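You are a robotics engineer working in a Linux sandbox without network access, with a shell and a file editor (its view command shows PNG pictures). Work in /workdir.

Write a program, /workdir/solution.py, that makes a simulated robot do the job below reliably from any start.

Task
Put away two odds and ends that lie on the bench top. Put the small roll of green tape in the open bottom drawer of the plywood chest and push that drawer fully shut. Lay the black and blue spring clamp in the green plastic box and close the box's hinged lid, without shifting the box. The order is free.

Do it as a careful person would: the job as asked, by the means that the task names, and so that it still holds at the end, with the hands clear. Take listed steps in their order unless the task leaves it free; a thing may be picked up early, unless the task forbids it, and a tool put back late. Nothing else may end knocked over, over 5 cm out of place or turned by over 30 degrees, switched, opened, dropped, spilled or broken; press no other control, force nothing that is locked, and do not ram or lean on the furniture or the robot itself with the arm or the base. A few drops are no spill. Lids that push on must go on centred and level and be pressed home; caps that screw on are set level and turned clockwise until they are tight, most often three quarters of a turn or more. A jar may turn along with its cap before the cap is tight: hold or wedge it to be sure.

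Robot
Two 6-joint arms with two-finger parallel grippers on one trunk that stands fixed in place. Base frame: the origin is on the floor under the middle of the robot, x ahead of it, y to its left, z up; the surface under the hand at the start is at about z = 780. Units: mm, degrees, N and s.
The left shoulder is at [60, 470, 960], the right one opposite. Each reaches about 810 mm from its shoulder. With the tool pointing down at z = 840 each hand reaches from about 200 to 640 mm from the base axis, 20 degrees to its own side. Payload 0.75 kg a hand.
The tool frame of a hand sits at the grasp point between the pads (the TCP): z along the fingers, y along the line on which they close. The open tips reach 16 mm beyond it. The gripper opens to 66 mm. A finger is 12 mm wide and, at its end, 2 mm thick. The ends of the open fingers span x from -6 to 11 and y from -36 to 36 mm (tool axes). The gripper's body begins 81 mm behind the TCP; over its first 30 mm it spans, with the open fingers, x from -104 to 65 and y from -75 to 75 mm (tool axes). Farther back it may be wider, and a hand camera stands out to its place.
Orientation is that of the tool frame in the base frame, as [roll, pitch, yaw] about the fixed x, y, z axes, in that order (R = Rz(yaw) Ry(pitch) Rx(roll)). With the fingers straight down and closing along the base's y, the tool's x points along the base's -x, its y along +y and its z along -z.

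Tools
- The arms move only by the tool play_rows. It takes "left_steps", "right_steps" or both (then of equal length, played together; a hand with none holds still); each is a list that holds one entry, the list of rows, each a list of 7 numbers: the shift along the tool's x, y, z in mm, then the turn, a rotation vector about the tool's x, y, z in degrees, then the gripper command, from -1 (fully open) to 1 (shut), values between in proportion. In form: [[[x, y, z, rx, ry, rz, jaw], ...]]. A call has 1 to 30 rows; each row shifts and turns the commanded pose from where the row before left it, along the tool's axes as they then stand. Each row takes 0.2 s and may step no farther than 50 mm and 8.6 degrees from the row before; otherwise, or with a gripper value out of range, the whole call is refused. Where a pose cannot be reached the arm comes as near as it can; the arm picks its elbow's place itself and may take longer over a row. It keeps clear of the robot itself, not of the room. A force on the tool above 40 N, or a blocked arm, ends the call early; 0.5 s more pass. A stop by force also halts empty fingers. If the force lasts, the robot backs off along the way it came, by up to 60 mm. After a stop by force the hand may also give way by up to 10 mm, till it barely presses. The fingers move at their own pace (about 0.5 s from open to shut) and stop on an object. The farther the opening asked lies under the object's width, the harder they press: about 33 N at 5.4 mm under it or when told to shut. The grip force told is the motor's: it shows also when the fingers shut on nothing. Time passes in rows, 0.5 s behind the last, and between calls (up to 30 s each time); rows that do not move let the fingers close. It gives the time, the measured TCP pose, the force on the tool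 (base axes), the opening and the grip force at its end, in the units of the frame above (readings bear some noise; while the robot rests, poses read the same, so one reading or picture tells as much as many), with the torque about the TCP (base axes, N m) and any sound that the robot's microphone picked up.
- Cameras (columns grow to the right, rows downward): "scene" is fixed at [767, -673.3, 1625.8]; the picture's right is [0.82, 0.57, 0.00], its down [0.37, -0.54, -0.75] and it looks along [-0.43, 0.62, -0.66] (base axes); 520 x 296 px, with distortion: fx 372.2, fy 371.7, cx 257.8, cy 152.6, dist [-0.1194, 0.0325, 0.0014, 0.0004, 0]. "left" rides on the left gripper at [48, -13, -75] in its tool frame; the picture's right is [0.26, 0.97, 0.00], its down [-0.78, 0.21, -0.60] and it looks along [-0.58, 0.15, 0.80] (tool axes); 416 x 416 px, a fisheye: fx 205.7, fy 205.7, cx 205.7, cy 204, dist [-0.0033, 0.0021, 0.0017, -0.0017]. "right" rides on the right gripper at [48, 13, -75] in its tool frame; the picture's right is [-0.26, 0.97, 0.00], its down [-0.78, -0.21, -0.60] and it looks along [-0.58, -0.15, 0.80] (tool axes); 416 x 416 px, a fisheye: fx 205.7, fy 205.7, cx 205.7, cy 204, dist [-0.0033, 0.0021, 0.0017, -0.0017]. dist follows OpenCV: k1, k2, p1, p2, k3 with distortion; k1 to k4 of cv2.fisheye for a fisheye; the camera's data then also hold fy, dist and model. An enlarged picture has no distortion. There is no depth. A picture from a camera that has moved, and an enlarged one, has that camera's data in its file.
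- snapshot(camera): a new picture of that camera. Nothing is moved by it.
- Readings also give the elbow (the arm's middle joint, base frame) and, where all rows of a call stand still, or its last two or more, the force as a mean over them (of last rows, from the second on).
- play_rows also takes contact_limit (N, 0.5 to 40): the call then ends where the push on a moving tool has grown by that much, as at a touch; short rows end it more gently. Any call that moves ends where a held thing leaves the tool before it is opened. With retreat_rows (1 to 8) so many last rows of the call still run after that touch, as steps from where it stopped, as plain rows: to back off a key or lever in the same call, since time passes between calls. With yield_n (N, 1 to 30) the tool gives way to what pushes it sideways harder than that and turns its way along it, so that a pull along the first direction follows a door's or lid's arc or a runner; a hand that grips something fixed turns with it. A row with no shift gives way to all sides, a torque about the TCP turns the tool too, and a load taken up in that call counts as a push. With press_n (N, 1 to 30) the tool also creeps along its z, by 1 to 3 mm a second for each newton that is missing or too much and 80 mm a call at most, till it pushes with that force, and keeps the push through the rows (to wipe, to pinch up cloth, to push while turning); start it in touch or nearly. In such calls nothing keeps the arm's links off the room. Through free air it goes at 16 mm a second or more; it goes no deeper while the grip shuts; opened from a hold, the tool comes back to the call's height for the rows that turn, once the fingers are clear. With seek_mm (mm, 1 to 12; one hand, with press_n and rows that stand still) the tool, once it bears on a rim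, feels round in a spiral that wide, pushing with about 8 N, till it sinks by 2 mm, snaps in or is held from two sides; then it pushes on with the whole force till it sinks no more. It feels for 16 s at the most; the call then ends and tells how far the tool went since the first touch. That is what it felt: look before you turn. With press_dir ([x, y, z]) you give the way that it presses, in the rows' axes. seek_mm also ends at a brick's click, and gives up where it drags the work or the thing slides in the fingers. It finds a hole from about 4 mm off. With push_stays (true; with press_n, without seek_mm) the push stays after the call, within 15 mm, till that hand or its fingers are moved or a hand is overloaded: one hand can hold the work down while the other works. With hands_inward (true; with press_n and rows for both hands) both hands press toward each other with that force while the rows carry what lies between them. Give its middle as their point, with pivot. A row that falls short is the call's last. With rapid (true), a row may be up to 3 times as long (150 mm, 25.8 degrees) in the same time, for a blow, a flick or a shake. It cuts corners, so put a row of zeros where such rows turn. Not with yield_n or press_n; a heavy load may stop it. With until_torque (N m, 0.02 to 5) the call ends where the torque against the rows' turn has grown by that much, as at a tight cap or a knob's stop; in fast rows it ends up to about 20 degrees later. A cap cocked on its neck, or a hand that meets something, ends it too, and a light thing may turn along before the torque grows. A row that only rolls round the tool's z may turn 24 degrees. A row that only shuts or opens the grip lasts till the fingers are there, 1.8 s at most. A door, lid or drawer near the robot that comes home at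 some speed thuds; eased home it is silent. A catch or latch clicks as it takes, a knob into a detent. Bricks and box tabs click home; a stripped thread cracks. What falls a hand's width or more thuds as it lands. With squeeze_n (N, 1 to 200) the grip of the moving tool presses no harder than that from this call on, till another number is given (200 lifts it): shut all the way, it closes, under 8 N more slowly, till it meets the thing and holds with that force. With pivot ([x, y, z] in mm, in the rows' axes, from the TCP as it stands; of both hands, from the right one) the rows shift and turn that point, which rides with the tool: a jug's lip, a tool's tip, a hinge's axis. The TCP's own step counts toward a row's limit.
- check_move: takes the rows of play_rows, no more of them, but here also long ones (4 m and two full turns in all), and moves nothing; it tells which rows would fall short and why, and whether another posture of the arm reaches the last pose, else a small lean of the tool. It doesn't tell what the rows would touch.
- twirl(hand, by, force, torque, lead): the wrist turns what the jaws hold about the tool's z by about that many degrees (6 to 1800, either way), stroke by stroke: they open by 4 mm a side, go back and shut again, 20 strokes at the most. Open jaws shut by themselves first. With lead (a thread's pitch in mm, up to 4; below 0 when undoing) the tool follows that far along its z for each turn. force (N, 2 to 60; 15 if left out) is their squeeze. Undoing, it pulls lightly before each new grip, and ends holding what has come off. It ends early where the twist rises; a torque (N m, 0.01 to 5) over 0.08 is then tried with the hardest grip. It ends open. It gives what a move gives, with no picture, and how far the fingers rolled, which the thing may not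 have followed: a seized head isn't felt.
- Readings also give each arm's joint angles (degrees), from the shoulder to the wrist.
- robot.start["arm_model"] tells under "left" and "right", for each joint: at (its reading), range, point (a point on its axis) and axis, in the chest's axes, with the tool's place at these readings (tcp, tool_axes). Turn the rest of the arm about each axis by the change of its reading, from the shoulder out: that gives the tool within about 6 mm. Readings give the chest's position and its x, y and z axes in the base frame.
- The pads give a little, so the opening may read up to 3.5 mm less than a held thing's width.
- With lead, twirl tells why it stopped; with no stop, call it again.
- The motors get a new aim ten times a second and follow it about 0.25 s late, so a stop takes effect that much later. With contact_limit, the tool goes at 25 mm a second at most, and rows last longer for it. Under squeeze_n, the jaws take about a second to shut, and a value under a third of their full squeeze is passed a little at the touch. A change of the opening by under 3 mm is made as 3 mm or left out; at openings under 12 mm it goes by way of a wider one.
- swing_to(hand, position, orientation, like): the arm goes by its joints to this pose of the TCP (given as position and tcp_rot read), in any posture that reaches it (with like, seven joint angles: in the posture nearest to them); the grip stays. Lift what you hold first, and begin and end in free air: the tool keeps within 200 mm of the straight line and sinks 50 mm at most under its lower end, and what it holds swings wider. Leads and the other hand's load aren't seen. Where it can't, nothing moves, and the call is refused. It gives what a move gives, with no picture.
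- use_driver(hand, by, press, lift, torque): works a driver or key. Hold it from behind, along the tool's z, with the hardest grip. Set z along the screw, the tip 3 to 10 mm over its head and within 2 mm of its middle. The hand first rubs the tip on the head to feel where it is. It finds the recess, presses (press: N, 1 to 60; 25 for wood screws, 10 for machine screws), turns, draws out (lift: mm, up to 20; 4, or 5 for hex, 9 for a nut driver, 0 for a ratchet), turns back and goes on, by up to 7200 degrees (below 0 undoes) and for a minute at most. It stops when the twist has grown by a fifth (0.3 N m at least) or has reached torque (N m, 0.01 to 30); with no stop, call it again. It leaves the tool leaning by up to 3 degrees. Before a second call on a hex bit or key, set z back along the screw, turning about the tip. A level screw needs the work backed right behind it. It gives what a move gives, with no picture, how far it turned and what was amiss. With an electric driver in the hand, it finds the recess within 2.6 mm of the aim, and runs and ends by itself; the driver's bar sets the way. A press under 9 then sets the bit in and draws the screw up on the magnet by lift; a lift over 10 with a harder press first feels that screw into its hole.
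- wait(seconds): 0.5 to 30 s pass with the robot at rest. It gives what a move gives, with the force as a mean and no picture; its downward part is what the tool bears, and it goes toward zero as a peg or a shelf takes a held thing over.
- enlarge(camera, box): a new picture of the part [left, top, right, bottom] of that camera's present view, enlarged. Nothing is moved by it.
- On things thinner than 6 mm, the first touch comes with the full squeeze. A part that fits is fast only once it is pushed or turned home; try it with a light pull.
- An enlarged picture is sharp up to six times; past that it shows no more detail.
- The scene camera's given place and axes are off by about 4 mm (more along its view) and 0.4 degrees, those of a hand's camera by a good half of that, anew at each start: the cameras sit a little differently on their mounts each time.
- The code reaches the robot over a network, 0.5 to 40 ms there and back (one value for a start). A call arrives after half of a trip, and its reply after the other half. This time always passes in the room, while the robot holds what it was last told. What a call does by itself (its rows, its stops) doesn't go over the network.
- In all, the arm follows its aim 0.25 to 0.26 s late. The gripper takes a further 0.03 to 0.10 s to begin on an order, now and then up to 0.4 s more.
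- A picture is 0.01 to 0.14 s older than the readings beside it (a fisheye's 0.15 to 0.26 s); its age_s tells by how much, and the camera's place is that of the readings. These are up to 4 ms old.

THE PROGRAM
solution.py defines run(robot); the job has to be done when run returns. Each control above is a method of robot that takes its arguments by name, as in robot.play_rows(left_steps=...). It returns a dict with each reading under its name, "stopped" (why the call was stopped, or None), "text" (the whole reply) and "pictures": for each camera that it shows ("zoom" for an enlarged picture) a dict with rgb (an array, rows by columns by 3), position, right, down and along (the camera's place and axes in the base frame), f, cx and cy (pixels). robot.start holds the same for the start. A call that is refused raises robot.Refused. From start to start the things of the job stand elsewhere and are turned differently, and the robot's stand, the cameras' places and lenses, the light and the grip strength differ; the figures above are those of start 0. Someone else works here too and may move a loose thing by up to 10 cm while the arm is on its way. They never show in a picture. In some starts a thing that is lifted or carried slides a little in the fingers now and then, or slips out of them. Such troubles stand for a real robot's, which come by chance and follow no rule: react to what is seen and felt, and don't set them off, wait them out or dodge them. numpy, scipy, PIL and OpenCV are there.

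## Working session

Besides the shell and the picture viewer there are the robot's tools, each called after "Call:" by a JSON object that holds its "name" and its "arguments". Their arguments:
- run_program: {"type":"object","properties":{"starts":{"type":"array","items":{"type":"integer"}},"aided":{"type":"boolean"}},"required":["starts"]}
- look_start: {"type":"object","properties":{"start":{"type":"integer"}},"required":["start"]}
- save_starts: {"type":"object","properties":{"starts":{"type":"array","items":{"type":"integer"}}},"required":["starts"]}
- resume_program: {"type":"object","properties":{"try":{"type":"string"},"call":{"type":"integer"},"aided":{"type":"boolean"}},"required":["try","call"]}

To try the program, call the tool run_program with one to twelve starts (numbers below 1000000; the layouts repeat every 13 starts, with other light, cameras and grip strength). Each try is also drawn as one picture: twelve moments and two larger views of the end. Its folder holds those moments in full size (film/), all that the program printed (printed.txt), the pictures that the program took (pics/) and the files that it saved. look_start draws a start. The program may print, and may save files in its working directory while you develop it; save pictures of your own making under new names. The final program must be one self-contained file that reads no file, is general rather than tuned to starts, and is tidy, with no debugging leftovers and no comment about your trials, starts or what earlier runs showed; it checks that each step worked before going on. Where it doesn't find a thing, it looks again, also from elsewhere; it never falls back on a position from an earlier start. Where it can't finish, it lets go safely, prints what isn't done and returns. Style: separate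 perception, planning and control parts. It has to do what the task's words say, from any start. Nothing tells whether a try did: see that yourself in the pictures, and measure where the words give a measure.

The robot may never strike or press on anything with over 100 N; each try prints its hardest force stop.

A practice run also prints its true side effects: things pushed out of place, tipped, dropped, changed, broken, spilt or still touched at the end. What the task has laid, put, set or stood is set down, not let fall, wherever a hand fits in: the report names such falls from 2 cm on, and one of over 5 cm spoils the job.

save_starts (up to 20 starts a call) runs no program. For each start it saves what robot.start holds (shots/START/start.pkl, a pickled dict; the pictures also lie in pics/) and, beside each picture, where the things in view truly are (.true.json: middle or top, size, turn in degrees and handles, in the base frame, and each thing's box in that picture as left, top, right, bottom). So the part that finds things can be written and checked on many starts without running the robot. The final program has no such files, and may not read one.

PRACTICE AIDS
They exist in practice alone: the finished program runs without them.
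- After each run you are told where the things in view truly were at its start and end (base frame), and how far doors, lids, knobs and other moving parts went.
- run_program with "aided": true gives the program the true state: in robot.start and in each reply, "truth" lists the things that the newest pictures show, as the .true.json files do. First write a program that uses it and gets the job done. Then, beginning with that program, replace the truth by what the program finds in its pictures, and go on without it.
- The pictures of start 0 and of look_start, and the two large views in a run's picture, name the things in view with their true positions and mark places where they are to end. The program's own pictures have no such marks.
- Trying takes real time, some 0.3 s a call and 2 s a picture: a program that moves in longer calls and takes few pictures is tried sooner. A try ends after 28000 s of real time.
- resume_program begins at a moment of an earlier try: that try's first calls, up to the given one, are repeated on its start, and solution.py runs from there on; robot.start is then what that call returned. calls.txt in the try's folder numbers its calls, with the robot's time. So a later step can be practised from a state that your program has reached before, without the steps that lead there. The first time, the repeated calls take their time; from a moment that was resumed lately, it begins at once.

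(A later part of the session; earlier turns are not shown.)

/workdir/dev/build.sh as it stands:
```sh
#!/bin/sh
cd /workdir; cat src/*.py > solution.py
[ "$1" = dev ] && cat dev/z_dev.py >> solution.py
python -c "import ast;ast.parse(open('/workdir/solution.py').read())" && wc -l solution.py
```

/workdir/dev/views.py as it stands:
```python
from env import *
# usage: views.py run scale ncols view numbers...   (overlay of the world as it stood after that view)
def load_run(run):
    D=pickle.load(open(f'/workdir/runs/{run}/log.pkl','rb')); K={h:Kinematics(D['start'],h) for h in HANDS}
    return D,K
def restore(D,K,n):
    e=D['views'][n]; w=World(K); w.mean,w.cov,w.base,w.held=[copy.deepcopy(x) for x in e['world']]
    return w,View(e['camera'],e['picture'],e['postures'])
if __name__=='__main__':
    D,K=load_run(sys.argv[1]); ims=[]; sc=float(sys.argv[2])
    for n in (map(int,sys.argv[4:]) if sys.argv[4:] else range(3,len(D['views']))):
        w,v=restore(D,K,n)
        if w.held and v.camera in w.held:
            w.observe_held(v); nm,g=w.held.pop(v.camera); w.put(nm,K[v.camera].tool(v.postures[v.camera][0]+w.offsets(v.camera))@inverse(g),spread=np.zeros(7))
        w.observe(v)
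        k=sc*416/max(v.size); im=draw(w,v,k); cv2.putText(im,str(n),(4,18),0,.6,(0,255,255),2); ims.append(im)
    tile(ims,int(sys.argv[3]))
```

Call:
{"name": "resume_program", "arguments": {"try": "010_start10", "call": 34}}

```text
start 10: the program crashed; ended at 98 s after 0 calls; force stops 0; side effects: none; picture: runs/016_start10/film.png
truly, at the start (base frame, mm): spare insulating tape middle [288.0, 370.0, 789.0], turned 167.0 degrees; odds and ends drawer middle [659.0, 150.0, 874.0], slid to 260.0 (shut 0.0, open 285.0); spring clamp middle [427.0, 259.0, 792.0], turned -69.0 degrees; green box top [410.0, -7.0, 784.0], turned 97.0 degrees; plastic box lid middle [299.0, -20.0, 890.0], turned to 105.0 degrees (shut 0.0, open 105.0); lid middle [535.0, -525.0, 990.0], turned -70.0 degrees; water bottle middle [535.0, -525.0, 886.0], turned -70.0 degrees; cut-off axle rod middle [505.0, -350.0, 786.0], turned -87.0 degrees
truly, at the end (base frame, mm): spare insulating tape middle [893.0, 174.0, 815.0], turned 82.0 degrees; odds and ends drawer middle [919.0, 150.0, 874.0], slid to -0.0 (shut 0.0, open 285.0); spring clamp middle [439.0, 56.0, 822.0], turned -125.0 degrees; green box top [410.0, -8.0, 784.0], turned 96.0 degrees; plastic box lid middle [299.0, -21.0, 890.0], turned to 105.0 degrees (shut 0.0, open 105.0); plastic box middle [410.0, -8.0, 802.0], turned 96.0 degrees; centre punch middle [650.0, 20.0, 785.0], turned -22.0 degrees; lid middle [535.0, -525.0, 990.0], turned -70.0 degrees; used 6.5 mm twist drill bit middle [572.0, -150.0, 787.0], turned -88.0 degrees; tin tray middle [605.0, -150.0, 789.0], turned -86.0 degrees; used 8 mm twist drill bit middle [603.0, -156.0, 788.0], turned -86.0 degrees; water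 bottle middle [535.0, -525.0, 886.0], turned -70.0 degrees; used 10 mm twist drill bit middle [634.0, -162.0, 789.0], turned -84.0 degrees; drill stand middle [575.0, 450.0, 800.0], turned -90.0 degrees; cut-off axle rod middle [505.0, -350.0, 786.0], turned -87.0 degrees; digital caliper middle [669.0, 445.0, 784.0], turned -90.0 degrees
truly, parts that move: odds and ends drawer slides from 0 (shut) to 285 (open) mm: 260 at the start, -0 to 260 on the way, -0 at the end; plastic box lid turns from 0 (shut) to 105 (open) degrees: 105 at the start, 105 to 105 on the way, 105 at the end; drill drawer slides from 0 (shut) to 285 (open) mm: 0 at the start, 0 to 0 on the way, 0 at the end; hand tool drawer slides from 0 (shut) to 285 (open) mm: 0 at the start, 0 to 0 on the way, 0 at the end; caliper slider slides from 0 (shut) to 140 (open) mm: 0 at the start, 0 to 0 on the way, 0 at the end
module_as_main
  File "<frozen runpy>", line 88, in _run_code
          ~~~~~~~~~~~~~~^^^^^^^^^^^^^^^
  File "<frozen runpy>", line 294, in run_path
  File "<frozen runpy>", line 98, in _run_module_code
  File "<frozen runpy>", line 88, in _run_code
  File "solution.py", line 2140, in <module>
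    _STATIC = {"arm_model": {"left": {"at": [48.83, -4.38, 0.0, 73.18, 0.07, 111.73, 48.82], "range": [[-175.0, 175.0], [-104.0, 70.0], [0.0, 0.0], [2.0, 178.0], [-175.0, 175.0], [-105.0, 126.0], [-175.0, 175.0]], "point": [[60.0, 470.0, -48.0], [60.0, 470.0, 0.0], [60.0, 470.0, 0.0], [84.0, 442.5, 303.7], [206.8, 302.2, 376.0], [268.1, 232.0, 412.2], [267.4, 232.6, 307.4]], "axis": [[0.0, 0.0, -1.0], [0.7528, 0.6583, 0.0], [0.0, 0.0, 0.0], [0.7528, 0.6583, 0.0], [-0.6137, 0.7018, -0.3616], [0.7531, 0.658, -0.0011], [0.0069, -0.0062, 1.0]], "slides": [false, false, false, false, false, false, false], "tcp": [266.8, 233.2, 212.4], "tool_axes": [[-1.0, -0.0002, 0.0061], [-0.0002, 1.0, 0.0062], [-0.0061, 0.0062, -1.0]]}, "right": {"at": [-0.04, -19.27, 0.0, 90.73, -0.09, 108.85, 0.17], "range": [[-175.0, 175.0], [-104.0, 70.0], [0.0, 0.0], [2.0, 178.0], [-175.0, 175.0], [-105.0, 126.0], [-175.0, 175.0]], "point": [[60.0, -470.0, -48.1], [60.0, -470.0, 0.0], [60.0, -470.0, 0.0], [17.2, -470.0, 302.8], [206.9, -470.1, 366.4], [301.7, -470.2, 398.2], [301.1, -470.3, 293.5]], "axis": [[0.0, 0.0, 1.0], [0.0006, 1.0, 0.0], [0.0, 0.0, 0.0], [0.0006, 1.0, 0.0], [0.9481, -0.0006, 0.3179], [0.0011, 1.0, -0.0014], [-0.0055, -0.0014, -1.0]], "slides": [false, false, false, false, false, false, false], "tcp": [300.7, -470.4, 198.5], "tool_axes": [[-1.0, 0.005, 0.0047], [0.005, 1.0, -0.0014], [-0.0047, -0.0014, -1.0]]}}, "chest position": [0.1, -0.0, 960.0]}
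                                                                                                                                                                                                                                                                                                                                                                                                                                                                                                                                                                              ^^^^^
NameError: name 'false' is not defined. Did you mean: 'False'?
```

```bash
cd /workdir/dev && export OMP_NUM_THREADS=1 && sed -i 's|_STATIC = {json.dumps(static,default=lambda a:np.asarray(a).tolist())}|_STATIC = {json.loads(json.dumps(static,default=lambda a:np.asarray(a).tolist()))}|' mkresume.py && python mkresume.py 010_start10 9 left clamp && cd /tmp && python -c "
import runpy; ns=runpy.run_path('/workdir/solution.py'); print('loads', len(ns['_MEAN']))"; ls /workdir/runs | tail -3
```

```text
2137 solution.py
loads 59
015_start49
015_start50
016_start10
```

Call:
{"name": "resume_program", "arguments": {"try": "010_start10", "call": 34}}

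```text
start 10: the program ran to its end; ended at 183 s after 44 calls; force stops 0; side effects: none; picture: runs/017_start10/film.png
truly, at the start (base frame, mm): spare insulating tape middle [288.0, 370.0, 789.0], turned 167.0 degrees; odds and ends drawer middle [659.0, 150.0, 874.0], slid to 260.0 (shut 0.0, open 285.0); spring clamp middle [427.0, 259.0, 792.0], turned -69.0 degrees; green box top [410.0, -7.0, 784.0], turned 97.0 degrees; plastic box lid middle [299.0, -20.0, 890.0], turned to 105.0 degrees (shut 0.0, open 105.0); lid middle [535.0, -525.0, 990.0], turned -70.0 degrees; water bottle middle [535.0, -525.0, 886.0], turned -70.0 degrees; cut-off axle rod middle [505.0, -350.0, 786.0], turned -87.0 degrees
truly, at the end (base frame, mm): odds and ends drawer middle [919.0, 150.0, 874.0], slid to -0.0 (shut 0.0, open 285.0); spring clamp middle [432.0, -11.0, 796.0], turned -83.0 degrees; green box top [408.0, -9.0, 784.0], turned 96.0 degrees; plastic box lid middle [411.0, -9.0, 847.0], turned to -0.0 degrees (shut 0.0, open 105.0); lid middle [535.0, -525.0, 990.0], turned -70.0 degrees; water bottle middle [535.0, -525.0, 886.0], turned -70.0 degrees; 5 mm twist drill bit middle [575.0, 480.0, 833.0], turned -145.0 degrees; 4 mm twist drill bit middle [575.0, 510.0, 827.0], turned 90.0 degrees; cut-off axle rod middle [505.0, -350.0, 786.0], turned -87.0 degrees; drill stand middle [575.0, 450.0, 800.0], turned -90.0 degrees
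truly, parts that move: odds and ends drawer slides from 0 (shut) to 285 (open) mm: 260 at the start, -0 to 260 on the way, -0 at the end; plastic box lid turns from 0 (shut) to 105 (open) degrees: 105 at the start, 0 to 105 on the way, -0 at the end; left eye shield turns from 0 (shut) to 95 (open) degrees: -0 at the start, -0 to -0 on the way, -0 at the end; left tool rest slides from 0 (shut) to 14 (open) mm: 0 at the start, 0 to 0 on the way, 0 at the end
```

```bash
cd /workdir; grep -v "plan viewpoint" runs/017_start10/log.txt | cut -c1-160 | head -48
```

```text
[0 98s] RECOVER clamp
[1 99s]   opening 64.0 -> 64.0
[1 99s] WITHDRAW left
[1 99s] WITHDRAW right
[1 99s] LOCATE clamp
[2 101s]   l to [412. 159. 975.] miss [ 0.9 -1.5  5.2] F [ 0. -1. -9.] w64.0 d506 
[3 101s]  obs v3 left {'bo': 0.82, 'cl': 0.0}  ch(751,153,777,-0d,j0.0) bo(407,-5,777,97d,j104.5) cl(409,126,777,-144d)
[3 101s]  find v3+0 clamp True  ch(751,153,777,-0d,j0.0) bo(407,-5,777,97d,j104.5) cl(414,71,810,-125d,t26)
[4 105s]   l to [332. 188. 949.] miss [-2.2  1.5 -0. ] F [14. -9. -0.] w64.0 d359 
[5 105s]  obs v4 left {'ch': 1.0, 'bo': 0.71, 'cl': 0.78}  ch(752,152,777,-0d,j-1.6) bo(408,-6,777,97d,j104.6) cl(415,69,809,-125d,t24)
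[5 105s]  plan transfer left margin 11 merit -12 at [412. -27. 817.] tilt 29 ('InBox', 0, ()) 
[5 105s]  plan transfer right margin 12 merit 3 at [412. -37. 807.] tilt 3 ('InBox', 0, ()) 
[5 105s] TAKE
[6 113s]   l to [ 327.  470. 1157.] miss [2.  0.1 2.3] F [  2.  -1. -10.] w64.0 d457 
[6 113s]  route vias 1 lack 0
[7 119s]   r to [400.  21. 874.] miss [ 0.2  0.3 -3.7] F [-10. -14.   2.] w65.9 d554 
[8 119s]  obs v5 right {'ch': 0.99, 'bo': 0.83, 'cl': 0.94}  ch(752,154,778,0d,j0.3) bo(410,-4,778,97d,j104.6) cl(417,68,809,-125d,t24)
[9 121s]   r to [404.  33. 848.] miss [ 0.5 -1.2 -0.6] F [-10. -14.   2.] w65.9 d560 
[10 121s]  obs v6 right {'ch': 1.0, 'bo': 0.92, 'cl': 0.95}  ch(752,155,778,0d,j0.7) bo(410,-4,778,97d,j104.7) cl(417,69,808,-124d,t24)
[11 123s]   r to [405.  43. 823.] miss [ 1.3 -0.2  0.2] F [-14. -19.   3.] w65.9 d568 
[12 124s]   opening 0.0 -> 53.4
[13 126s]   r to [402.  22. 874.] miss [-0.6  0.6  7.4] F [17. 21. -5.] w53.4 d555 
[13 126s] SET_DOWN
[14 126s]  held v7 True [-0.3 -0.8 -2. ] [ 0.8  1.3 -0.9]
[14 126s]  plan transfer right margin 11 merit 5 at [415. -38. 810.] tilt 3 ('InBox', 0, ()) 
[15 130s]   r to [431. -37. 899.] miss [0.1 0.5 0.6] F [19. 19. -2.] w53.4 d551 
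[16 130s]  held v8 True [ 0.1 -0.   0.2] [ 0.1 -0.3  0.3]
[16 130s]  obs v8 right {'ch': 1.0, 'bo': 0.77}  ch(752,154,778,0d,j0.5) bo(410,-4,778,97d,j104.7)
[17 135s]   r to [416. -37. 825.] miss [ 0.3 -1.1 -5.7] F [-17. -22.  -1.] w53.4 d571 
[18 136s]   r to [416. -37. 825.] miss [ 0.5 -0.2 -0.7] F [-18. -21.   0.] w53.4 d572 
[19 138s]   r to [415. -38. 810.] miss [0.2 0.9 1.7] F [1. 2. 5.] w53.4 d572 
[20 139s]   opening 64.0 -> 64.4
[21 144s]   r to [431. -38. 899.] miss [-0.3 -0.9  2.8] F [20. 21. -1.] w64.4 d552 
[22 144s]  obs v9 right {'ch': 1.0, 'bo': 0.92, 'cl': 0.72}  ch(752,155,778,0d,j0.2) bo(410,-4,778,97d,j104.7) cl(413,-16,782,-83d)
[22 144s] SHUT_LID
[22 144s] TIP_LID
[22 144s]  plan lid_push left margin 30 merit 21 at [439.   4. 887.] tilt 27  
[22 144s]  plan lid_push right margin 30 merit 22 at [443.  -8. 888.] tilt 19  
[22 144s]  route vias 1 lack 0
[23 149s]   r to [252. -30. 974.] miss [ 0.6 -0.  -0.6] F [ 4. 18.  0.] w0.0 d464 
[24 149s]  obs v10 right {'ch': 0.89, 'bo': 0.77}  ch(753,155,778,0d,j0.2) bo(410,-5,778,97d,j104.8)
[25 151s]   r to [252. -31. 923.] miss [-0.3 -0.6 -2.6] F [0. 2. 7.] w0.0 d446 
[27 162s]   r to [442.  -9. 912.] miss [-0.5  1.6  2.8] F [ 2.  1. -8.] w0.0 d556 
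[27 162s] PRESS_LID
[27 162s]  plan lid_press left margin 32 merit 13 at [450.  11. 864.] tilt 20  
[27 162s]  plan lid_press right margin 30 merit 14 at [451.  -8. 864.] tilt 20  
[28 164s]   r to [451.  -8. 909.] miss [ 0.7 -1.2 -1.2] F [10. 11. -2.] w0.0 d555 
[29 164s]  obs v11 right {'ch': 0.99, 'bo': 1.0}  ch(752,155,778,0d,j0.1) bo(410,-5,778,97d,j3.7)
```

View /workdir/runs/017_start10/film.png

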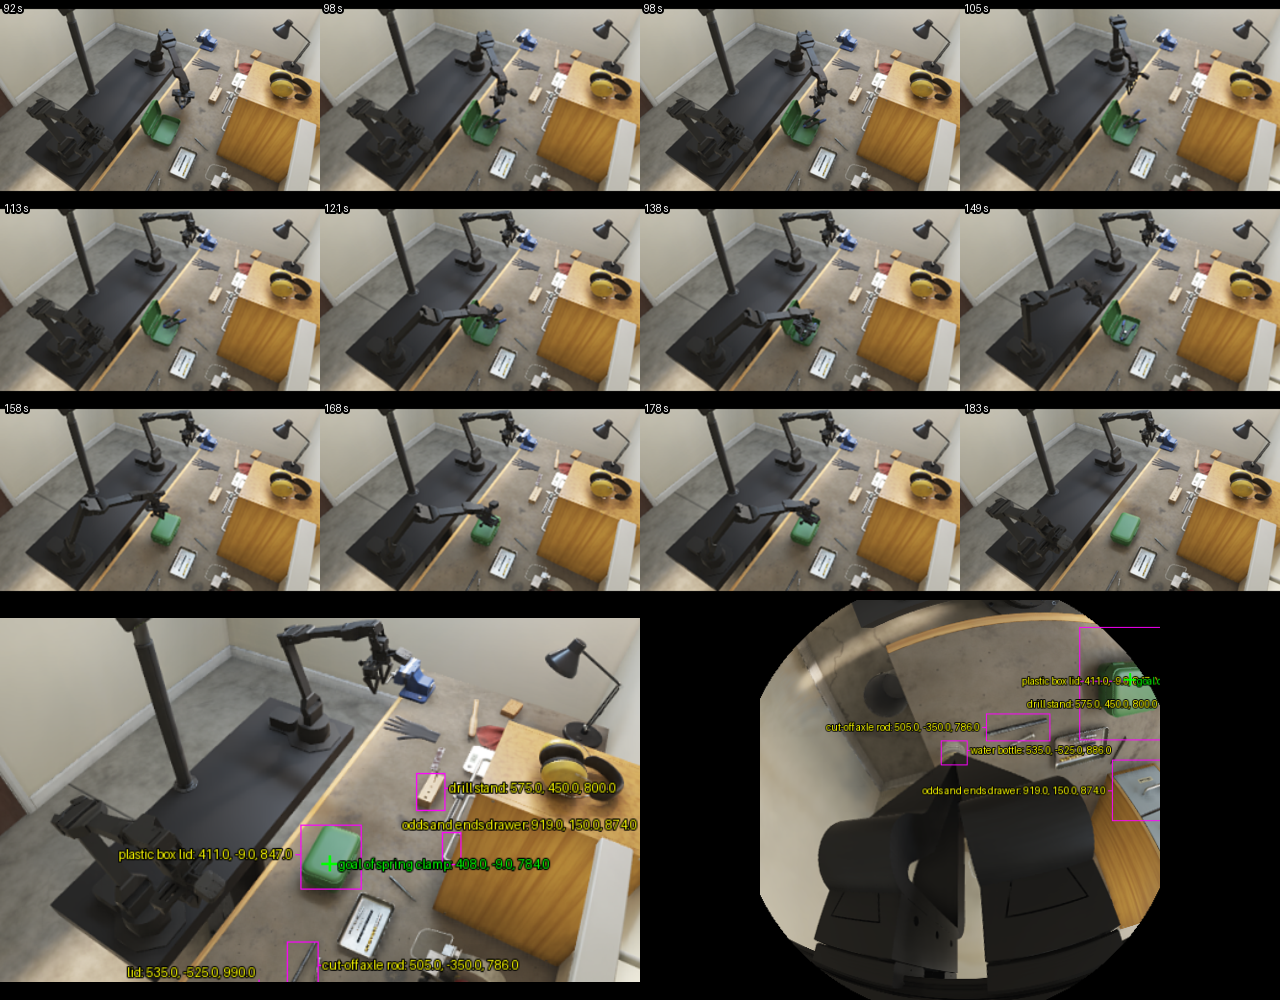

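```bash
cd /workdir && sh dev/build.sh dev
```

```text
2137 solution.py
```

Call:
{"name": "run_program", "arguments": {"starts": [51,52,53,54,55,56,57,58,59,60,61,62]}}

```text
start 51: the program ran to its end; ended at 427 s after 139 calls; force stops 0; side effects: none; picture: runs/018_start51/film.png
truly, at the start (base frame, mm): spare insulating tape middle [482.0, 270.0, 789.0], turned -60.0 degrees; odds and ends drawer top [702.0, 200.0, 806.0], turned -90.0 degrees; odds and ends drawer middle [709.0, 200.0, 874.0], slid to 260.0 (shut 0.0, open 285.0); spring clamp middle [482.0, 112.0, 792.0], turned -72.0 degrees; green box top [367.0, -178.0, 784.0], turned 76.0 degrees; plastic box lid middle [258.0, -152.0, 890.0], turned to 105.0 degrees (shut 0.0, open 105.0); plastic box middle [367.0, -178.0, 801.0], turned 76.0 degrees
truly, at the end (base frame, mm): odds and ends drawer middle [969.0, 200.0, 874.0], slid to -0.0 (shut 0.0, open 285.0); spring clamp middle [389.0, -179.0, 796.0], turned -103.0 degrees; green box top [367.0, -178.0, 784.0], turned 76.0 degrees; plastic box lid middle [369.0, -179.0, 847.0], turned to -0.0 degrees (shut 0.0, open 105.0); lid middle [585.0, -475.0, 990.0], turned -70.0 degrees; water bottle middle [585.0, -475.0, 886.0], turned -70.0 degrees; 5 mm twist drill bit middle [625.0, 530.0, 833.0], turned -145.0 degrees
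truly, parts that move: odds and ends drawer slides from 0 (shut) to 285 (open) mm: 260 at the start, -0 to 260 on the way, -0 at the end; plastic box lid turns from 0 (shut) to 105 (open) degrees: 105 at the start, -0 to 105 on the way, -0 at the end; drill drawer slides from 0 (shut) to 285 (open) mm: 0 at the start, 0 to 0 on the way, 0 at the end; hand tool drawer slides from 0 (shut) to 285 (open) mm: 0 at the start, 0 to 0 on the way, 0 at the end; caliper slider slides from 0 (shut) to 140 (open) mm: 0 at the start, 0 to 0 on the way, 0 at the end
['the left arm was stopped (stopped in row 7 (left hand): the ', "the clamp isn't in the hand", 'the clamp has been moved', 'the right arm was stopped (stopped in row 7 (right hand): th', "the clamp isn't in the hand", 'the left arm was stopped (stopped in row 6 (left hand): the ', "the clamp isn't in the hand", 'the clamp has slid in the fingers']

start 52: the program ran to its end; ended at 174 s after 67 calls; force stops 0; side effects: none; picture: runs/018_start52/film.png
truly, at the start (base frame, mm): spare insulating tape middle [330.0, 228.0, 789.0], turned -68.0 degrees; odds and ends drawer top [652.0, 100.0, 806.0], turned -90.0 degrees; odds and ends drawer middle [659.0, 100.0, 874.0], slid to 260.0 (shut 0.0, open 285.0); spring clamp middle [354.0, 88.0, 792.0], turned -168.0 degrees; green box top [382.0, -88.0, 784.0], turned -119.0 degrees; plastic box lid middle [479.0, -143.0, 890.0], turned to 105.0 degrees (shut 0.0, open 105.0); plastic box middle [382.0, -88.0, 801.0], turned -119.0 degrees
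truly, at the end (base frame, mm): odds and ends drawer middle [919.0, 100.0, 874.0], slid to -0.0 (shut 0.0, open 285.0); spring clamp middle [398.0, -101.0, 796.0], turned -119.0 degrees; plastic box lid middle [380.0, -87.0, 847.0], turned to -0.0 degrees (shut 0.0, open 105.0); lid middle [535.0, -575.0, 990.0], turned -70.0 degrees; water bottle middle [535.0, -575.0, 886.0], turned -70.0 degrees; cut-off axle rod middle [505.0, -400.0, 786.0], turned -87.0 degrees; cut-off bolt middle [549.0, -398.0, 785.0], turned -70.0 degrees
truly, parts that move: odds and ends drawer slides from 0 (shut) to 285 (open) mm: 260 at the start, -0 to 260 on the way, -0 at the end; plastic box lid turns from 0 (shut) to 105 (open) degrees: 105 at the start, -0 to 105 on the way, -0 at the end; drill drawer slides from 0 (shut) to 285 (open) mm: 0 at the start, 0 to 0 on the way, 0 at the end; hand tool drawer slides from 0 (shut) to 285 (open) mm: 0 at the start, 0 to 0 on the way, 0 at the end; caliper slider slides from 0 (shut) to 140 (open) mm: 0 at the start, 0 to 0 on the way, 0 at the end; left eye shield turns from 0 (shut) to 95 (open) degrees: -0 at the start, -0 to -0 on the way, -0 at the end; left tool rest slides from 0 (shut) to 14 (open) mm: 0 at the start, 0 to 0 on the way, 0 at the end
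['the clamp has been moved']

start 53: the program ran to its end; ended at 215 s after 70 calls; force stops 0; side effects: none; picture: runs/018_start53/film.png
truly, at the start (base frame, mm): spare insulating tape middle [314.0, 324.0, 789.0], turned 63.0 degrees; odds and ends drawer middle [659.0, 100.0, 874.0], slid to 260.0 (shut 0.0, open 285.0); spring clamp middle [287.0, 152.0, 792.0], turned 83.0 degrees; green box top [370.0, -125.0, 784.0], turned 68.0 degrees; plastic box lid middle [266.0, -83.0, 890.0], turned to 105.0 degrees (shut 0.0, open 105.0); plastic box middle [370.0, -125.0, 801.0], turned 68.0 degrees
truly, at the end (base frame, mm): odds and ends drawer middle [919.0, 100.0, 874.0], slid to -0.0 (shut 0.0, open 285.0); spring clamp middle [356.0, -113.0, 796.0], turned 68.0 degrees; green box top [368.0, -126.0, 784.0], turned 68.0 degrees; plastic box lid middle [371.0, -127.0, 847.0], turned to -0.0 degrees (shut 0.0, open 105.0); lid middle [535.0, -575.0, 990.0], turned -70.0 degrees; water bottle middle [535.0, -575.0, 886.0], turned -70.0 degrees; cut-off axle rod middle [505.0, -400.0, 786.0], turned -87.0 degrees; cut-off bolt middle [549.0, -398.0, 785.0], turned -70.0 degrees; drill stand middle [575.0, 400.0, 800.0], turned -90.0 degrees
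truly, parts that move: odds and ends drawer slides from 0 (shut) to 285 (open) mm: 260 at the start, -0 to 260 on the way, -0 at the end; plastic box lid turns from 0 (shut) to 105 (open) degrees: 105 at the start, -0 to 105 on the way, -0 at the end; drill drawer slides from 0 (shut) to 285 (open) mm: -0 at the start, -0 to -0 on the way, -0 at the end; caliper slider slides from 0 (shut) to 140 (open) mm: 0 at the start, 0 to 0 on the way, 0 at the end; hand tool drawer slides from 0 (shut) to 285 (open) mm: 0 at the start, 0 to 0 on the way, 0 at the end; left eye shield turns from 0 (shut) to 95 (open) degrees: -0 at the start, -0 to -0 on the way, -0 at the end; left tool rest slides from 0 (shut) to 14 (open) mm: 0 at the start, 0 to 0 on the way, 0 at the end; left tool rest knob turns from 0 (shut) to 90 (open) degrees: 0 at the start, 0 to 0 on the way, 0 at the end
['the clamp has been moved']

start 54: the program ran to its end; ended at 167 s after 66 calls; force stops 0; side effects: none; picture: runs/018_start54/film.png
truly, at the start (base frame, mm): spare insulating tape middle [372.0, 418.0, 789.0], turned -25.0 degrees; odds and ends drawer top [702.0, 200.0, 806.0], turned -90.0 degrees; odds and ends drawer middle [709.0, 200.0, 874.0], slid to 260.0 (shut 0.0, open 285.0); spring clamp middle [383.0, 277.0, 792.0], turned -147.0 degrees; green box top [386.0, 74.0, 784.0], turned -149.0 degrees; plastic box lid middle [444.0, -22.0, 890.0], turned to 105.0 degrees (shut 0.0, open 105.0); lid middle [585.0, -475.0, 990.0], turned -70.0 degrees; water bottle middle [585.0, -475.0, 886.0], turned -70.0 degrees
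truly, at the end (base frame, mm): odds and ends drawer middle [969.0, 200.0, 874.0], slid to -0.0 (shut 0.0, open 285.0); green box top [386.0, 74.0, 784.0], turned -149.0 degrees; plastic box lid middle [385.0, 76.0, 847.0], turned to -0.0 degrees (shut 0.0, open 105.0); lid middle [585.0, -475.0, 990.0], turned -70.0 degrees; water bottle middle [585.0, -475.0, 886.0], turned -70.0 degrees; 5 mm twist drill bit middle [625.0, 530.0, 833.0], turned -145.0 degrees
truly, parts that move: odds and ends drawer slides from 0 (shut) to 285 (open) mm: 260 at the start, -0 to 260 on the way, -0 at the end; plastic box lid turns from 0 (shut) to 105 (open) degrees: 105 at the start, -0 to 105 on the way, -0 at the end; drill drawer slides from 0 (shut) to 285 (open) mm: 0 at the start, 0 to 0 on the way, 0 at the end; hand tool drawer slides from 0 (shut) to 285 (open) mm: 0 at the start, 0 to 0 on the way, 0 at the end; caliper slider slides from 0 (shut) to 140 (open) mm: 0 at the start, 0 to 0 on the way, 0 at the end

start 55: the program ran to its end; ended at 279 s after 103 calls; force stops 0; side effects: none; picture: runs/018_start55/film.png
truly, at the start (base frame, mm): spare insulating tape middle [340.0, 180.0, 789.0], turned -90.0 degrees; odds and ends drawer top [652.0, -150.0, 806.0], turned -90.0 degrees; odds and ends drawer middle [659.0, -150.0, 874.0], slid to 260.0 (shut 0.0, open 285.0); spring clamp middle [453.0, 67.0, 792.0], turned -40.0 degrees; green box top [322.0, -224.0, 784.0], turned -118.0 degrees; plastic box lid middle [411.0, -271.0, 896.0], turned to 95.4 degrees (shut 0.0, open 105.0); plastic box middle [322.0, -224.0, 801.0], turned -118.0 degrees; work glove middle [381.0, 466.0, 782.0], its own corners (two of the hem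, then the upper outer ends) [[278.0, 529.0, 781.0], [265.0, 413.0, 781.0], [493.0, 435.0, 782.0], [493.0, 508.0, 782.0]], the middle of its top edge [493.0, 453.0, 782.0], 100% lying open; vice jaw middle [235.0, 750.0, 850.0], slid to 0.0 (shut 0.0, open 80.0); spare sanding block middle [590.0, -229.0, 843.0], turned 2.0 degrees
truly, at the end (base frame, mm): odds and ends drawer middle [919.0, -150.0, 874.0], slid to -0.0 (shut 0.0, open 285.0); spring clamp middle [343.0, -233.0, 796.0], turned -118.0 degrees; green box top [322.0, -224.0, 784.0], turned -118.0 degrees; plastic box lid middle [320.0, -223.0, 847.0], turned to -0.0 degrees (shut 0.0, open 105.0); work glove middle [381.0, 466.0, 782.0], its own corners (two of the hem, then the upper outer ends) [[278.0, 529.0, 781.0], [265.0, 413.0, 781.0], [493.0, 435.0, 782.0], [493.0, 508.0, 782.0]], the middle of its top edge [493.0, 453.0, 782.0], 100% lying open; vice jaw middle [235.0, 750.0, 850.0], slid to 0.0 (shut 0.0, open 80.0); plastic box middle [322.0, -224.0, 801.0], turned -118.0 degrees; used 6.5 mm twist drill bit middle [572.0, -450.0, 787.0], turned -88.0 degrees; lid middle [535.0, -825.0, 990.0], turned -70.0 degrees; cut-off axle rod middle [505.0, -650.0, 786.0], turned -87.0 degrees
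truly, parts that move: odds and ends drawer slides from 0 (shut) to 285 (open) mm: 260 at the start, -0 to 260 on the way, -0 at the end; plastic box lid turns from 0 (shut) to 105 (open) degrees: 95.4 at the start, -0 to 105 on the way, -0 at the end; vice jaw slides from 0 (shut) to 80 (open) mm: 0 at the start, 0 to 0 on the way, 0 at the end; drill drawer slides from 0 (shut) to 285 (open) mm: 0 at the start, 0 to 0 on the way, 0 at the end; left eye shield turns from 0 (shut) to 95 (open) degrees: -0 at the start, -0 to -0 on the way, -0 at the end; caliper slider slides from 0 (shut) to 140 (open) mm: 0 at the start, 0 to 0 on the way, 0 at the end; parts scale tare button slides from 0 (shut) to 2 (open) mm: -0 at the start, -0 to -0 on the way, -0 at the end; hand tool drawer slides from 0 (shut) to 285 (open) mm: 0 at the start, 0 to 0 on the way, 0 at the end
['the tape has been moved']

start 56: the program ran to its end; ended at 165 s after 62 calls; force stops 0; side effects: none; picture: runs/018_start56/film.png
truly, at the start (base frame, mm): spare insulating tape middle [299.0, 347.0, 789.0], turned -110.0 degrees; odds and ends drawer top [652.0, 150.0, 806.0], turned -90.0 degrees; odds and ends drawer middle [659.0, 150.0, 874.0], slid to 260.0 (shut 0.0, open 285.0); spring clamp middle [398.0, 206.0, 792.0], turned 76.0 degrees; green box top [373.0, -91.0, 784.0], turned 153.0 degrees; plastic box lid middle [323.0, -191.0, 890.0], turned to 105.0 degrees (shut 0.0, open 105.0); lid middle [535.0, -525.0, 990.0], turned -70.0 degrees; water bottle middle [535.0, -525.0, 886.0], turned -70.0 degrees; cut-off axle rod middle [505.0, -350.0, 786.0], turned -87.0 degrees
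truly, at the end (base frame, mm): odds and ends drawer middle [919.0, 150.0, 874.0], slid to -0.0 (shut 0.0, open 285.0); spring clamp middle [361.0, -113.0, 796.0], turned 152.0 degrees; green box top [373.0, -91.0, 784.0], turned 153.0 degrees; plastic box lid middle [374.0, -89.0, 847.0], turned to -0.0 degrees (shut 0.0, open 105.0); water bottle middle [535.0, -525.0, 886.0], turned -70.0 degrees; cut-off axle rod middle [505.0, -350.0, 786.0], turned -87.0 degrees; drill stand middle [575.0, 450.0, 800.0], turned -90.0 degrees
truly, parts that move: odds and ends drawer slides from 0 (shut) to 285 (open) mm: 260 at the start, -0 to 260 on the way, -0 at the end; plastic box lid turns from 0 (shut) to 105 (open) degrees: 105 at the start, 0 to 105 on the way, -0 at the end; drill drawer slides from 0 (shut) to 285 (open) mm: 0 at the start, 0 to 0 on the way, 0 at the end; caliper slider slides from 0 (shut) to 140 (open) mm: 0 at the start, 0 to 0 on the way, 0 at the end; hand tool drawer slides from 0 (shut) to 285 (open) mm: 0 at the start, 0 to 0 on the way, 0 at the end

start 57: the program ran to its end; ended at 250 s after 90 calls; force stops 0; side effects: none; picture: runs/018_start57/film.png
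truly, at the start (base frame, mm): spare insulating tape middle [379.0, 235.0, 789.0], turned -111.0 degrees; odds and ends drawer middle [659.0, 200.0, 874.0], slid to 260.0 (shut 0.0, open 285.0); spring clamp middle [365.0, 84.0, 792.0], turned 78.0 degrees; green box top [313.0, -182.0, 784.0], turned -119.0 degrees; plastic box lid middle [411.0, -236.0, 890.0], turned to 105.0 degrees (shut 0.0, open 105.0); plastic box middle [313.0, -182.0, 801.0], turned -119.0 degrees; spare sanding block middle [590.0, 121.0, 843.0], turned 2.0 degrees
truly, at the end (base frame, mm): odds and ends drawer middle [919.0, 200.0, 874.0], slid to -0.0 (shut 0.0, open 285.0); spring clamp middle [331.0, -194.0, 796.0], turned -119.0 degrees; green box top [313.0, -182.0, 784.0], turned -119.0 degrees; plastic box lid middle [311.0, -180.0, 847.0], turned to -0.0 degrees (shut 0.0, open 105.0); lid middle [535.0, -475.0, 990.0], turned -70.0 degrees; water bottle middle [535.0, -475.0, 886.0], turned -70.0 degrees; 5 mm twist drill bit middle [575.0, 530.0, 833.0], turned -145.0 degrees; drill stand middle [575.0, 500.0, 800.0], turned -90.0 degrees; cut-off axle rod middle [505.0, -300.0, 786.0], turned -87.0 degrees
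truly, parts that move: odds and ends drawer slides from 0 (shut) to 285 (open) mm: 260 at the start, -0 to 260 on the way, -0 at the end; plastic box lid turns from 0 (shut) to 105 (open) degrees: 105 at the start, -0 to 105 on the way, -0 at the end; drill drawer slides from 0 (shut) to 285 (open) mm: 0 at the start, 0 to 0 on the way, 0 at the end; hand tool drawer slides from 0 (shut) to 285 (open) mm: 0 at the start, 0 to 0 on the way, 0 at the end; left eye shield turns from 0 (shut) to 95 (open) degrees: -0 at the start, -0 to -0 on the way, -0 at the end; left tool rest slides from 0 (shut) to 14 (open) mm: 0 at the start, 0 to 0 on the way, 0 at the end; left tool rest knob turns from 0 (shut) to 90 (open) degrees: 0 at the start, 0 to 0 on the way, 0 at the end
["the clamp isn't where it was"]

start 58: the program ran to its end; ended at 205 s after 67 calls; force stops 0; side effects: none; picture: runs/018_start58/film.png
truly, at the start (base frame, mm): spare insulating tape middle [390.0, 301.0, 789.0], turned 155.0 degrees; odds and ends drawer middle [659.0, 100.0, 874.0], slid to 260.0 (shut 0.0, open 285.0); spring clamp middle [336.0, 145.0, 792.0], turned 26.0 degrees; green box top [374.0, -87.0, 784.0], turned -153.0 degrees; plastic box lid middle [424.0, -187.0, 890.0], turned to 105.0 degrees (shut 0.0, open 105.0); plastic box middle [374.0, -87.0, 801.0], turned -153.0 degrees
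truly, at the end (base frame, mm): odds and ends drawer middle [919.0, 100.0, 874.0], slid to -0.0 (shut 0.0, open 285.0); spring clamp middle [381.0, -100.0, 796.0], turned -155.0 degrees; green box top [374.0, -87.0, 784.0], turned -153.0 degrees; plastic box lid middle [373.0, -85.0, 847.0], turned to -0.0 degrees (shut 0.0, open 105.0); lid middle [535.0, -575.0, 990.0], turned -70.0 degrees; water bottle middle [535.0, -575.0, 886.0], turned -70.0 degrees; cut-off axle rod middle [505.0, -400.0, 786.0], turned -87.0 degrees; cut-off bolt middle [549.0, -398.0, 785.0], turned -70.0 degrees; drill stand middle [575.0, 400.0, 800.0], turned -90.0 degrees
truly, parts that move: odds and ends drawer slides from 0 (shut) to 285 (open) mm: 260 at the start, -0 to 260 on the way, -0 at the end; plastic box lid turns from 0 (shut) to 105 (open) degrees: 105 at the start, -0 to 105 on the way, -0 at the end; drill drawer slides from 0 (shut) to 285 (open) mm: -0 at the start, -0 to -0 on the way, -0 at the end; hand tool drawer slides from 0 (shut) to 285 (open) mm: 0 at the start, 0 to 0 on the way, 0 at the end; caliper slider slides from 0 (shut) to 140 (open) mm: 0 at the start, 0 to 0 on the way, 0 at the end; left eye shield turns from 0 (shut) to 95 (open) degrees: -0 at the start, -0 to -0 on the way, -0 at the end; left tool rest slides from 0 (shut) to 14 (open) mm: 0 at the start, 0 to 0 on the way, 0 at the end; left tool rest knob turns from 0 (shut) to 90 (open) degrees: 0 at the start, 0 to 0 on the way, 0 at the end

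start 59: the program ran to its end; ended at 185 s after 65 calls; force stops 0; side effects: none; picture: runs/018_start59/film.png
truly, at the start (base frame, mm): spare insulating tape middle [297.0, 166.0, 789.0], turned 138.0 degrees; odds and ends drawer middle [659.0, 150.0, 874.0], slid to 260.0 (shut 0.0, open 285.0); spring clamp middle [373.0, 42.0, 792.0], turned -27.0 degrees; green box top [295.0, -172.0, 784.0], turned -77.0 degrees; plastic box lid middle [404.0, -147.0, 890.0], turned to 105.0 degrees (shut 0.0, open 105.0); plastic box middle [295.0, -172.0, 801.0], turned -77.0 degrees
truly, at the end (base frame, mm): odds and ends drawer middle [919.0, 150.0, 874.0], slid to -0.0 (shut 0.0, open 285.0); spring clamp middle [318.0, -166.0, 796.0], turned -76.0 degrees; green box top [296.0, -171.0, 784.0], turned -77.0 degrees; plastic box lid middle [293.0, -172.0, 847.0], turned to -0.0 degrees (shut 0.0, open 105.0); lid middle [535.0, -525.0, 990.0], turned -70.0 degrees; water bottle middle [535.0, -525.0, 886.0], turned -70.0 degrees; cut-off axle rod middle [505.0, -350.0, 786.0], turned -87.0 degrees; drill stand middle [575.0, 450.0, 800.0], turned -90.0 degrees
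truly, parts that move: odds and ends drawer slides from 0 (shut) to 285 (open) mm: 260 at the start, -0 to 260 on the way, -0 at the end; plastic box lid turns from 0 (shut) to 105 (open) degrees: 105 at the start, -0 to 105 on the way, -0 at the end; drill drawer slides from 0 (shut) to 285 (open) mm: 0 at the start, 0 to 0 on the way, 0 at the end; hand tool drawer slides from 0 (shut) to 285 (open) mm: 0 at the start, 0 to 0 on the way, 0 at the end; caliper slider slides from 0 (shut) to 140 (open) mm: 0 at the start, 0 to 0 on the way, 0 at the end; left eye shield turns from 0 (shut) to 95 (open) degrees: -0 at the start, -0 to -0 on the way, -0 at the end

start 60: the program ran to its end; ended at 166 s after 61 calls; force stops 0; side effects: none; picture: runs/018_start60/film.png
truly, at the start (base frame, mm): spare insulating tape middle [322.0, 95.0, 789.0], turned -87.0 degrees; odds and ends drawer middle [659.0, 100.0, 874.0], slid to 260.0 (shut 0.0, open 285.0); spring clamp middle [278.0, -84.0, 793.0], turned -67.0 degrees; green box top [360.0, -373.0, 784.0], turned -49.0 degrees; plastic box lid middle [444.0, -299.0, 890.0], turned to 105.0 degrees (shut 0.0, open 105.0); plastic box middle [360.0, -373.0, 801.0], turned -49.0 degrees; 4 mm twist drill bit middle [575.0, 460.0, 827.0], turned 90.0 degrees
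truly, at the end (base frame, mm): odds and ends drawer middle [919.0, 100.0, 874.0], slid to -0.0 (shut 0.0, open 285.0); plastic box lid middle [358.0, -375.0, 847.0], turned to -0.0 degrees (shut 0.0, open 105.0); lid middle [535.0, -575.0, 990.0], turned -70.0 degrees; water bottle middle [535.0, -575.0, 886.0], turned -70.0 degrees; plastic box middle [360.0, -373.0, 801.0], turned -49.0 degrees; cut-off axle rod middle [505.0, -400.0, 786.0], turned -87.0 degrees; cut-off bolt middle [549.0, -398.0, 785.0], turned -70.0 degrees
truly, parts that move: odds and ends drawer slides from 0 (shut) to 285 (open) mm: 260 at the start, -0 to 260 on the way, -0 at the end; plastic box lid turns from 0 (shut) to 105 (open) degrees: 105 at the start, -0 to 105 on the way, -0 at the end; left eye shield turns from 0 (shut) to 95 (open) degrees: -0 at the start, -0 to -0 on the way, -0 at the end; drill drawer slides from 0 (shut) to 285 (open) mm: 0 at the start, 0 to 0 on the way, 0 at the end; left tool rest slides from 0 (shut) to 14 (open) mm: 0 at the start, 0 to 0 on the way, 0 at the end; hand tool drawer slides from 0 (shut) to 285 (open) mm: 0 at the start, 0 to 0 on the way, 0 at the end

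start 61: the program ran to its end; ended at 165 s after 60 calls; force stops 0; side effects: none; picture: runs/018_start61/film.png
truly, at the start (base frame, mm): spare insulating tape middle [450.0, 294.0, 789.0], turned 97.0 degrees; odds and ends drawer middle [659.0, 100.0, 874.0], slid to 260.0 (shut 0.0, open 285.0); spring clamp middle [342.0, 304.0, 792.0], turned 90.0 degrees; green box top [375.0, -5.0, 784.0], turned 134.0 degrees; plastic box lid middle [294.0, -82.0, 890.0], turned to 105.0 degrees (shut 0.0, open 105.0); lid middle [535.0, -575.0, 990.0], turned -70.0 degrees; water bottle middle [535.0, -575.0, 886.0], turned -70.0 degrees; cut-off axle rod middle [505.0, -400.0, 786.0], turned -87.0 degrees
truly, at the end (base frame, mm): odds and ends drawer middle [919.0, 100.0, 874.0], slid to -0.0 (shut 0.0, open 285.0); plastic box lid middle [376.0, -3.0, 847.0], turned to -0.0 degrees (shut 0.0, open 105.0); water bottle middle [535.0, -575.0, 886.0], turned -70.0 degrees; 5 mm twist drill bit middle [575.0, 430.0, 833.0], turned -145.0 degrees; cut-off axle rod middle [505.0, -400.0, 786.0], turned -87.0 degrees; drill stand middle [575.0, 400.0, 800.0], turned -90.0 degrees; flat steel bar middle [535.0, 600.0, 782.0], turned -85.0 degrees; cut-off bolt middle [549.0, -398.0, 785.0], turned -70.0 degrees
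truly, parts that move: odds and ends drawer slides from 0 (shut) to 285 (open) mm: 260 at the start, -0 to 260 on the way, -0 at the end; plastic box lid turns from 0 (shut) to 105 (open) degrees: 105 at the start, -0 to 105 on the way, -0 at the end; drill drawer slides from 0 (shut) to 285 (open) mm: -0 at the start, -0 to -0 on the way, -0 at the end; hand tool drawer slides from 0 (shut) to 285 (open) mm: 0 at the start, 0 to 0 on the way, 0 at the end; caliper slider slides from 0 (shut) to 140 (open) mm: 0 at the start, 0 to 0 on the way, 0 at the end

start 62: the program ran to its end; ended at 209 s after 90 calls; force stops 0; side effects: none; picture: runs/018_start62/film.png
truly, at the start (base frame, mm): spare insulating tape middle [288.0, 370.0, 789.0], turned 167.0 degrees; odds and ends drawer middle [659.0, 150.0, 874.0], slid to 260.0 (shut 0.0, open 285.0); spring clamp middle [427.0, 259.0, 792.0], turned -69.0 degrees; green box top [410.0, -7.0, 784.0], turned 97.0 degrees; plastic box lid middle [299.0, -20.0, 890.0], turned to 105.0 degrees (shut 0.0, open 105.0); lid middle [535.0, -525.0, 990.0], turned -70.0 degrees; water bottle middle [535.0, -525.0, 886.0], turned -70.0 degrees; cut-off axle rod middle [505.0, -350.0, 786.0], turned -87.0 degrees
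truly, at the end (base frame, mm): odds and ends drawer middle [919.0, 150.0, 874.0], slid to -0.0 (shut 0.0, open 285.0); plastic box lid middle [411.0, -5.0, 847.0], turned to -0.0 degrees (shut 0.0, open 105.0); lid middle [535.0, -525.0, 990.0], turned -70.0 degrees; water bottle middle [535.0, -525.0, 886.0], turned -70.0 degrees; 5 mm twist drill bit middle [575.0, 480.0, 833.0], turned -145.0 degrees; drill stand middle [575.0, 450.0, 800.0], turned -90.0 degrees; cut-off axle rod middle [505.0, -350.0, 786.0], turned -87.0 degrees
truly, parts that move: odds and ends drawer slides from 0 (shut) to 285 (open) mm: 260 at the start, -0 to 260 on the way, -0 at the end; plastic box lid turns from 0 (shut) to 105 (open) degrees: 105 at the start, -0 to 105 on the way, -0 at the end; drill drawer slides from 0 (shut) to 285 (open) mm: 0 at the start, 0 to 0 on the way, 0 at the end; hand tool drawer slides from 0 (shut) to 285 (open) mm: 0 at the start, 0 to 0 on the way, 0 at the end; caliper slider slides from 0 (shut) to 140 (open) mm: 0 at the start, 0 to 0 on the way, 0 at the end; left eye shield turns from 0 (shut) to 95 (open) degrees: -0 at the start, -0 to -0 on the way, -0 at the end; left tool rest slides from 0 (shut) to 14 (open) mm: 0 at the start, 0 to 0 on the way, 0 at the end
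['the left arm was stopped (stopped in row 7 (left hand): the ', "the clamp isn't in the hand", 'the left arm was stopped (stopped in row 6 (left hand): the ', "the clamp isn't in the hand", 'the clamp has slid in the fingers']
```

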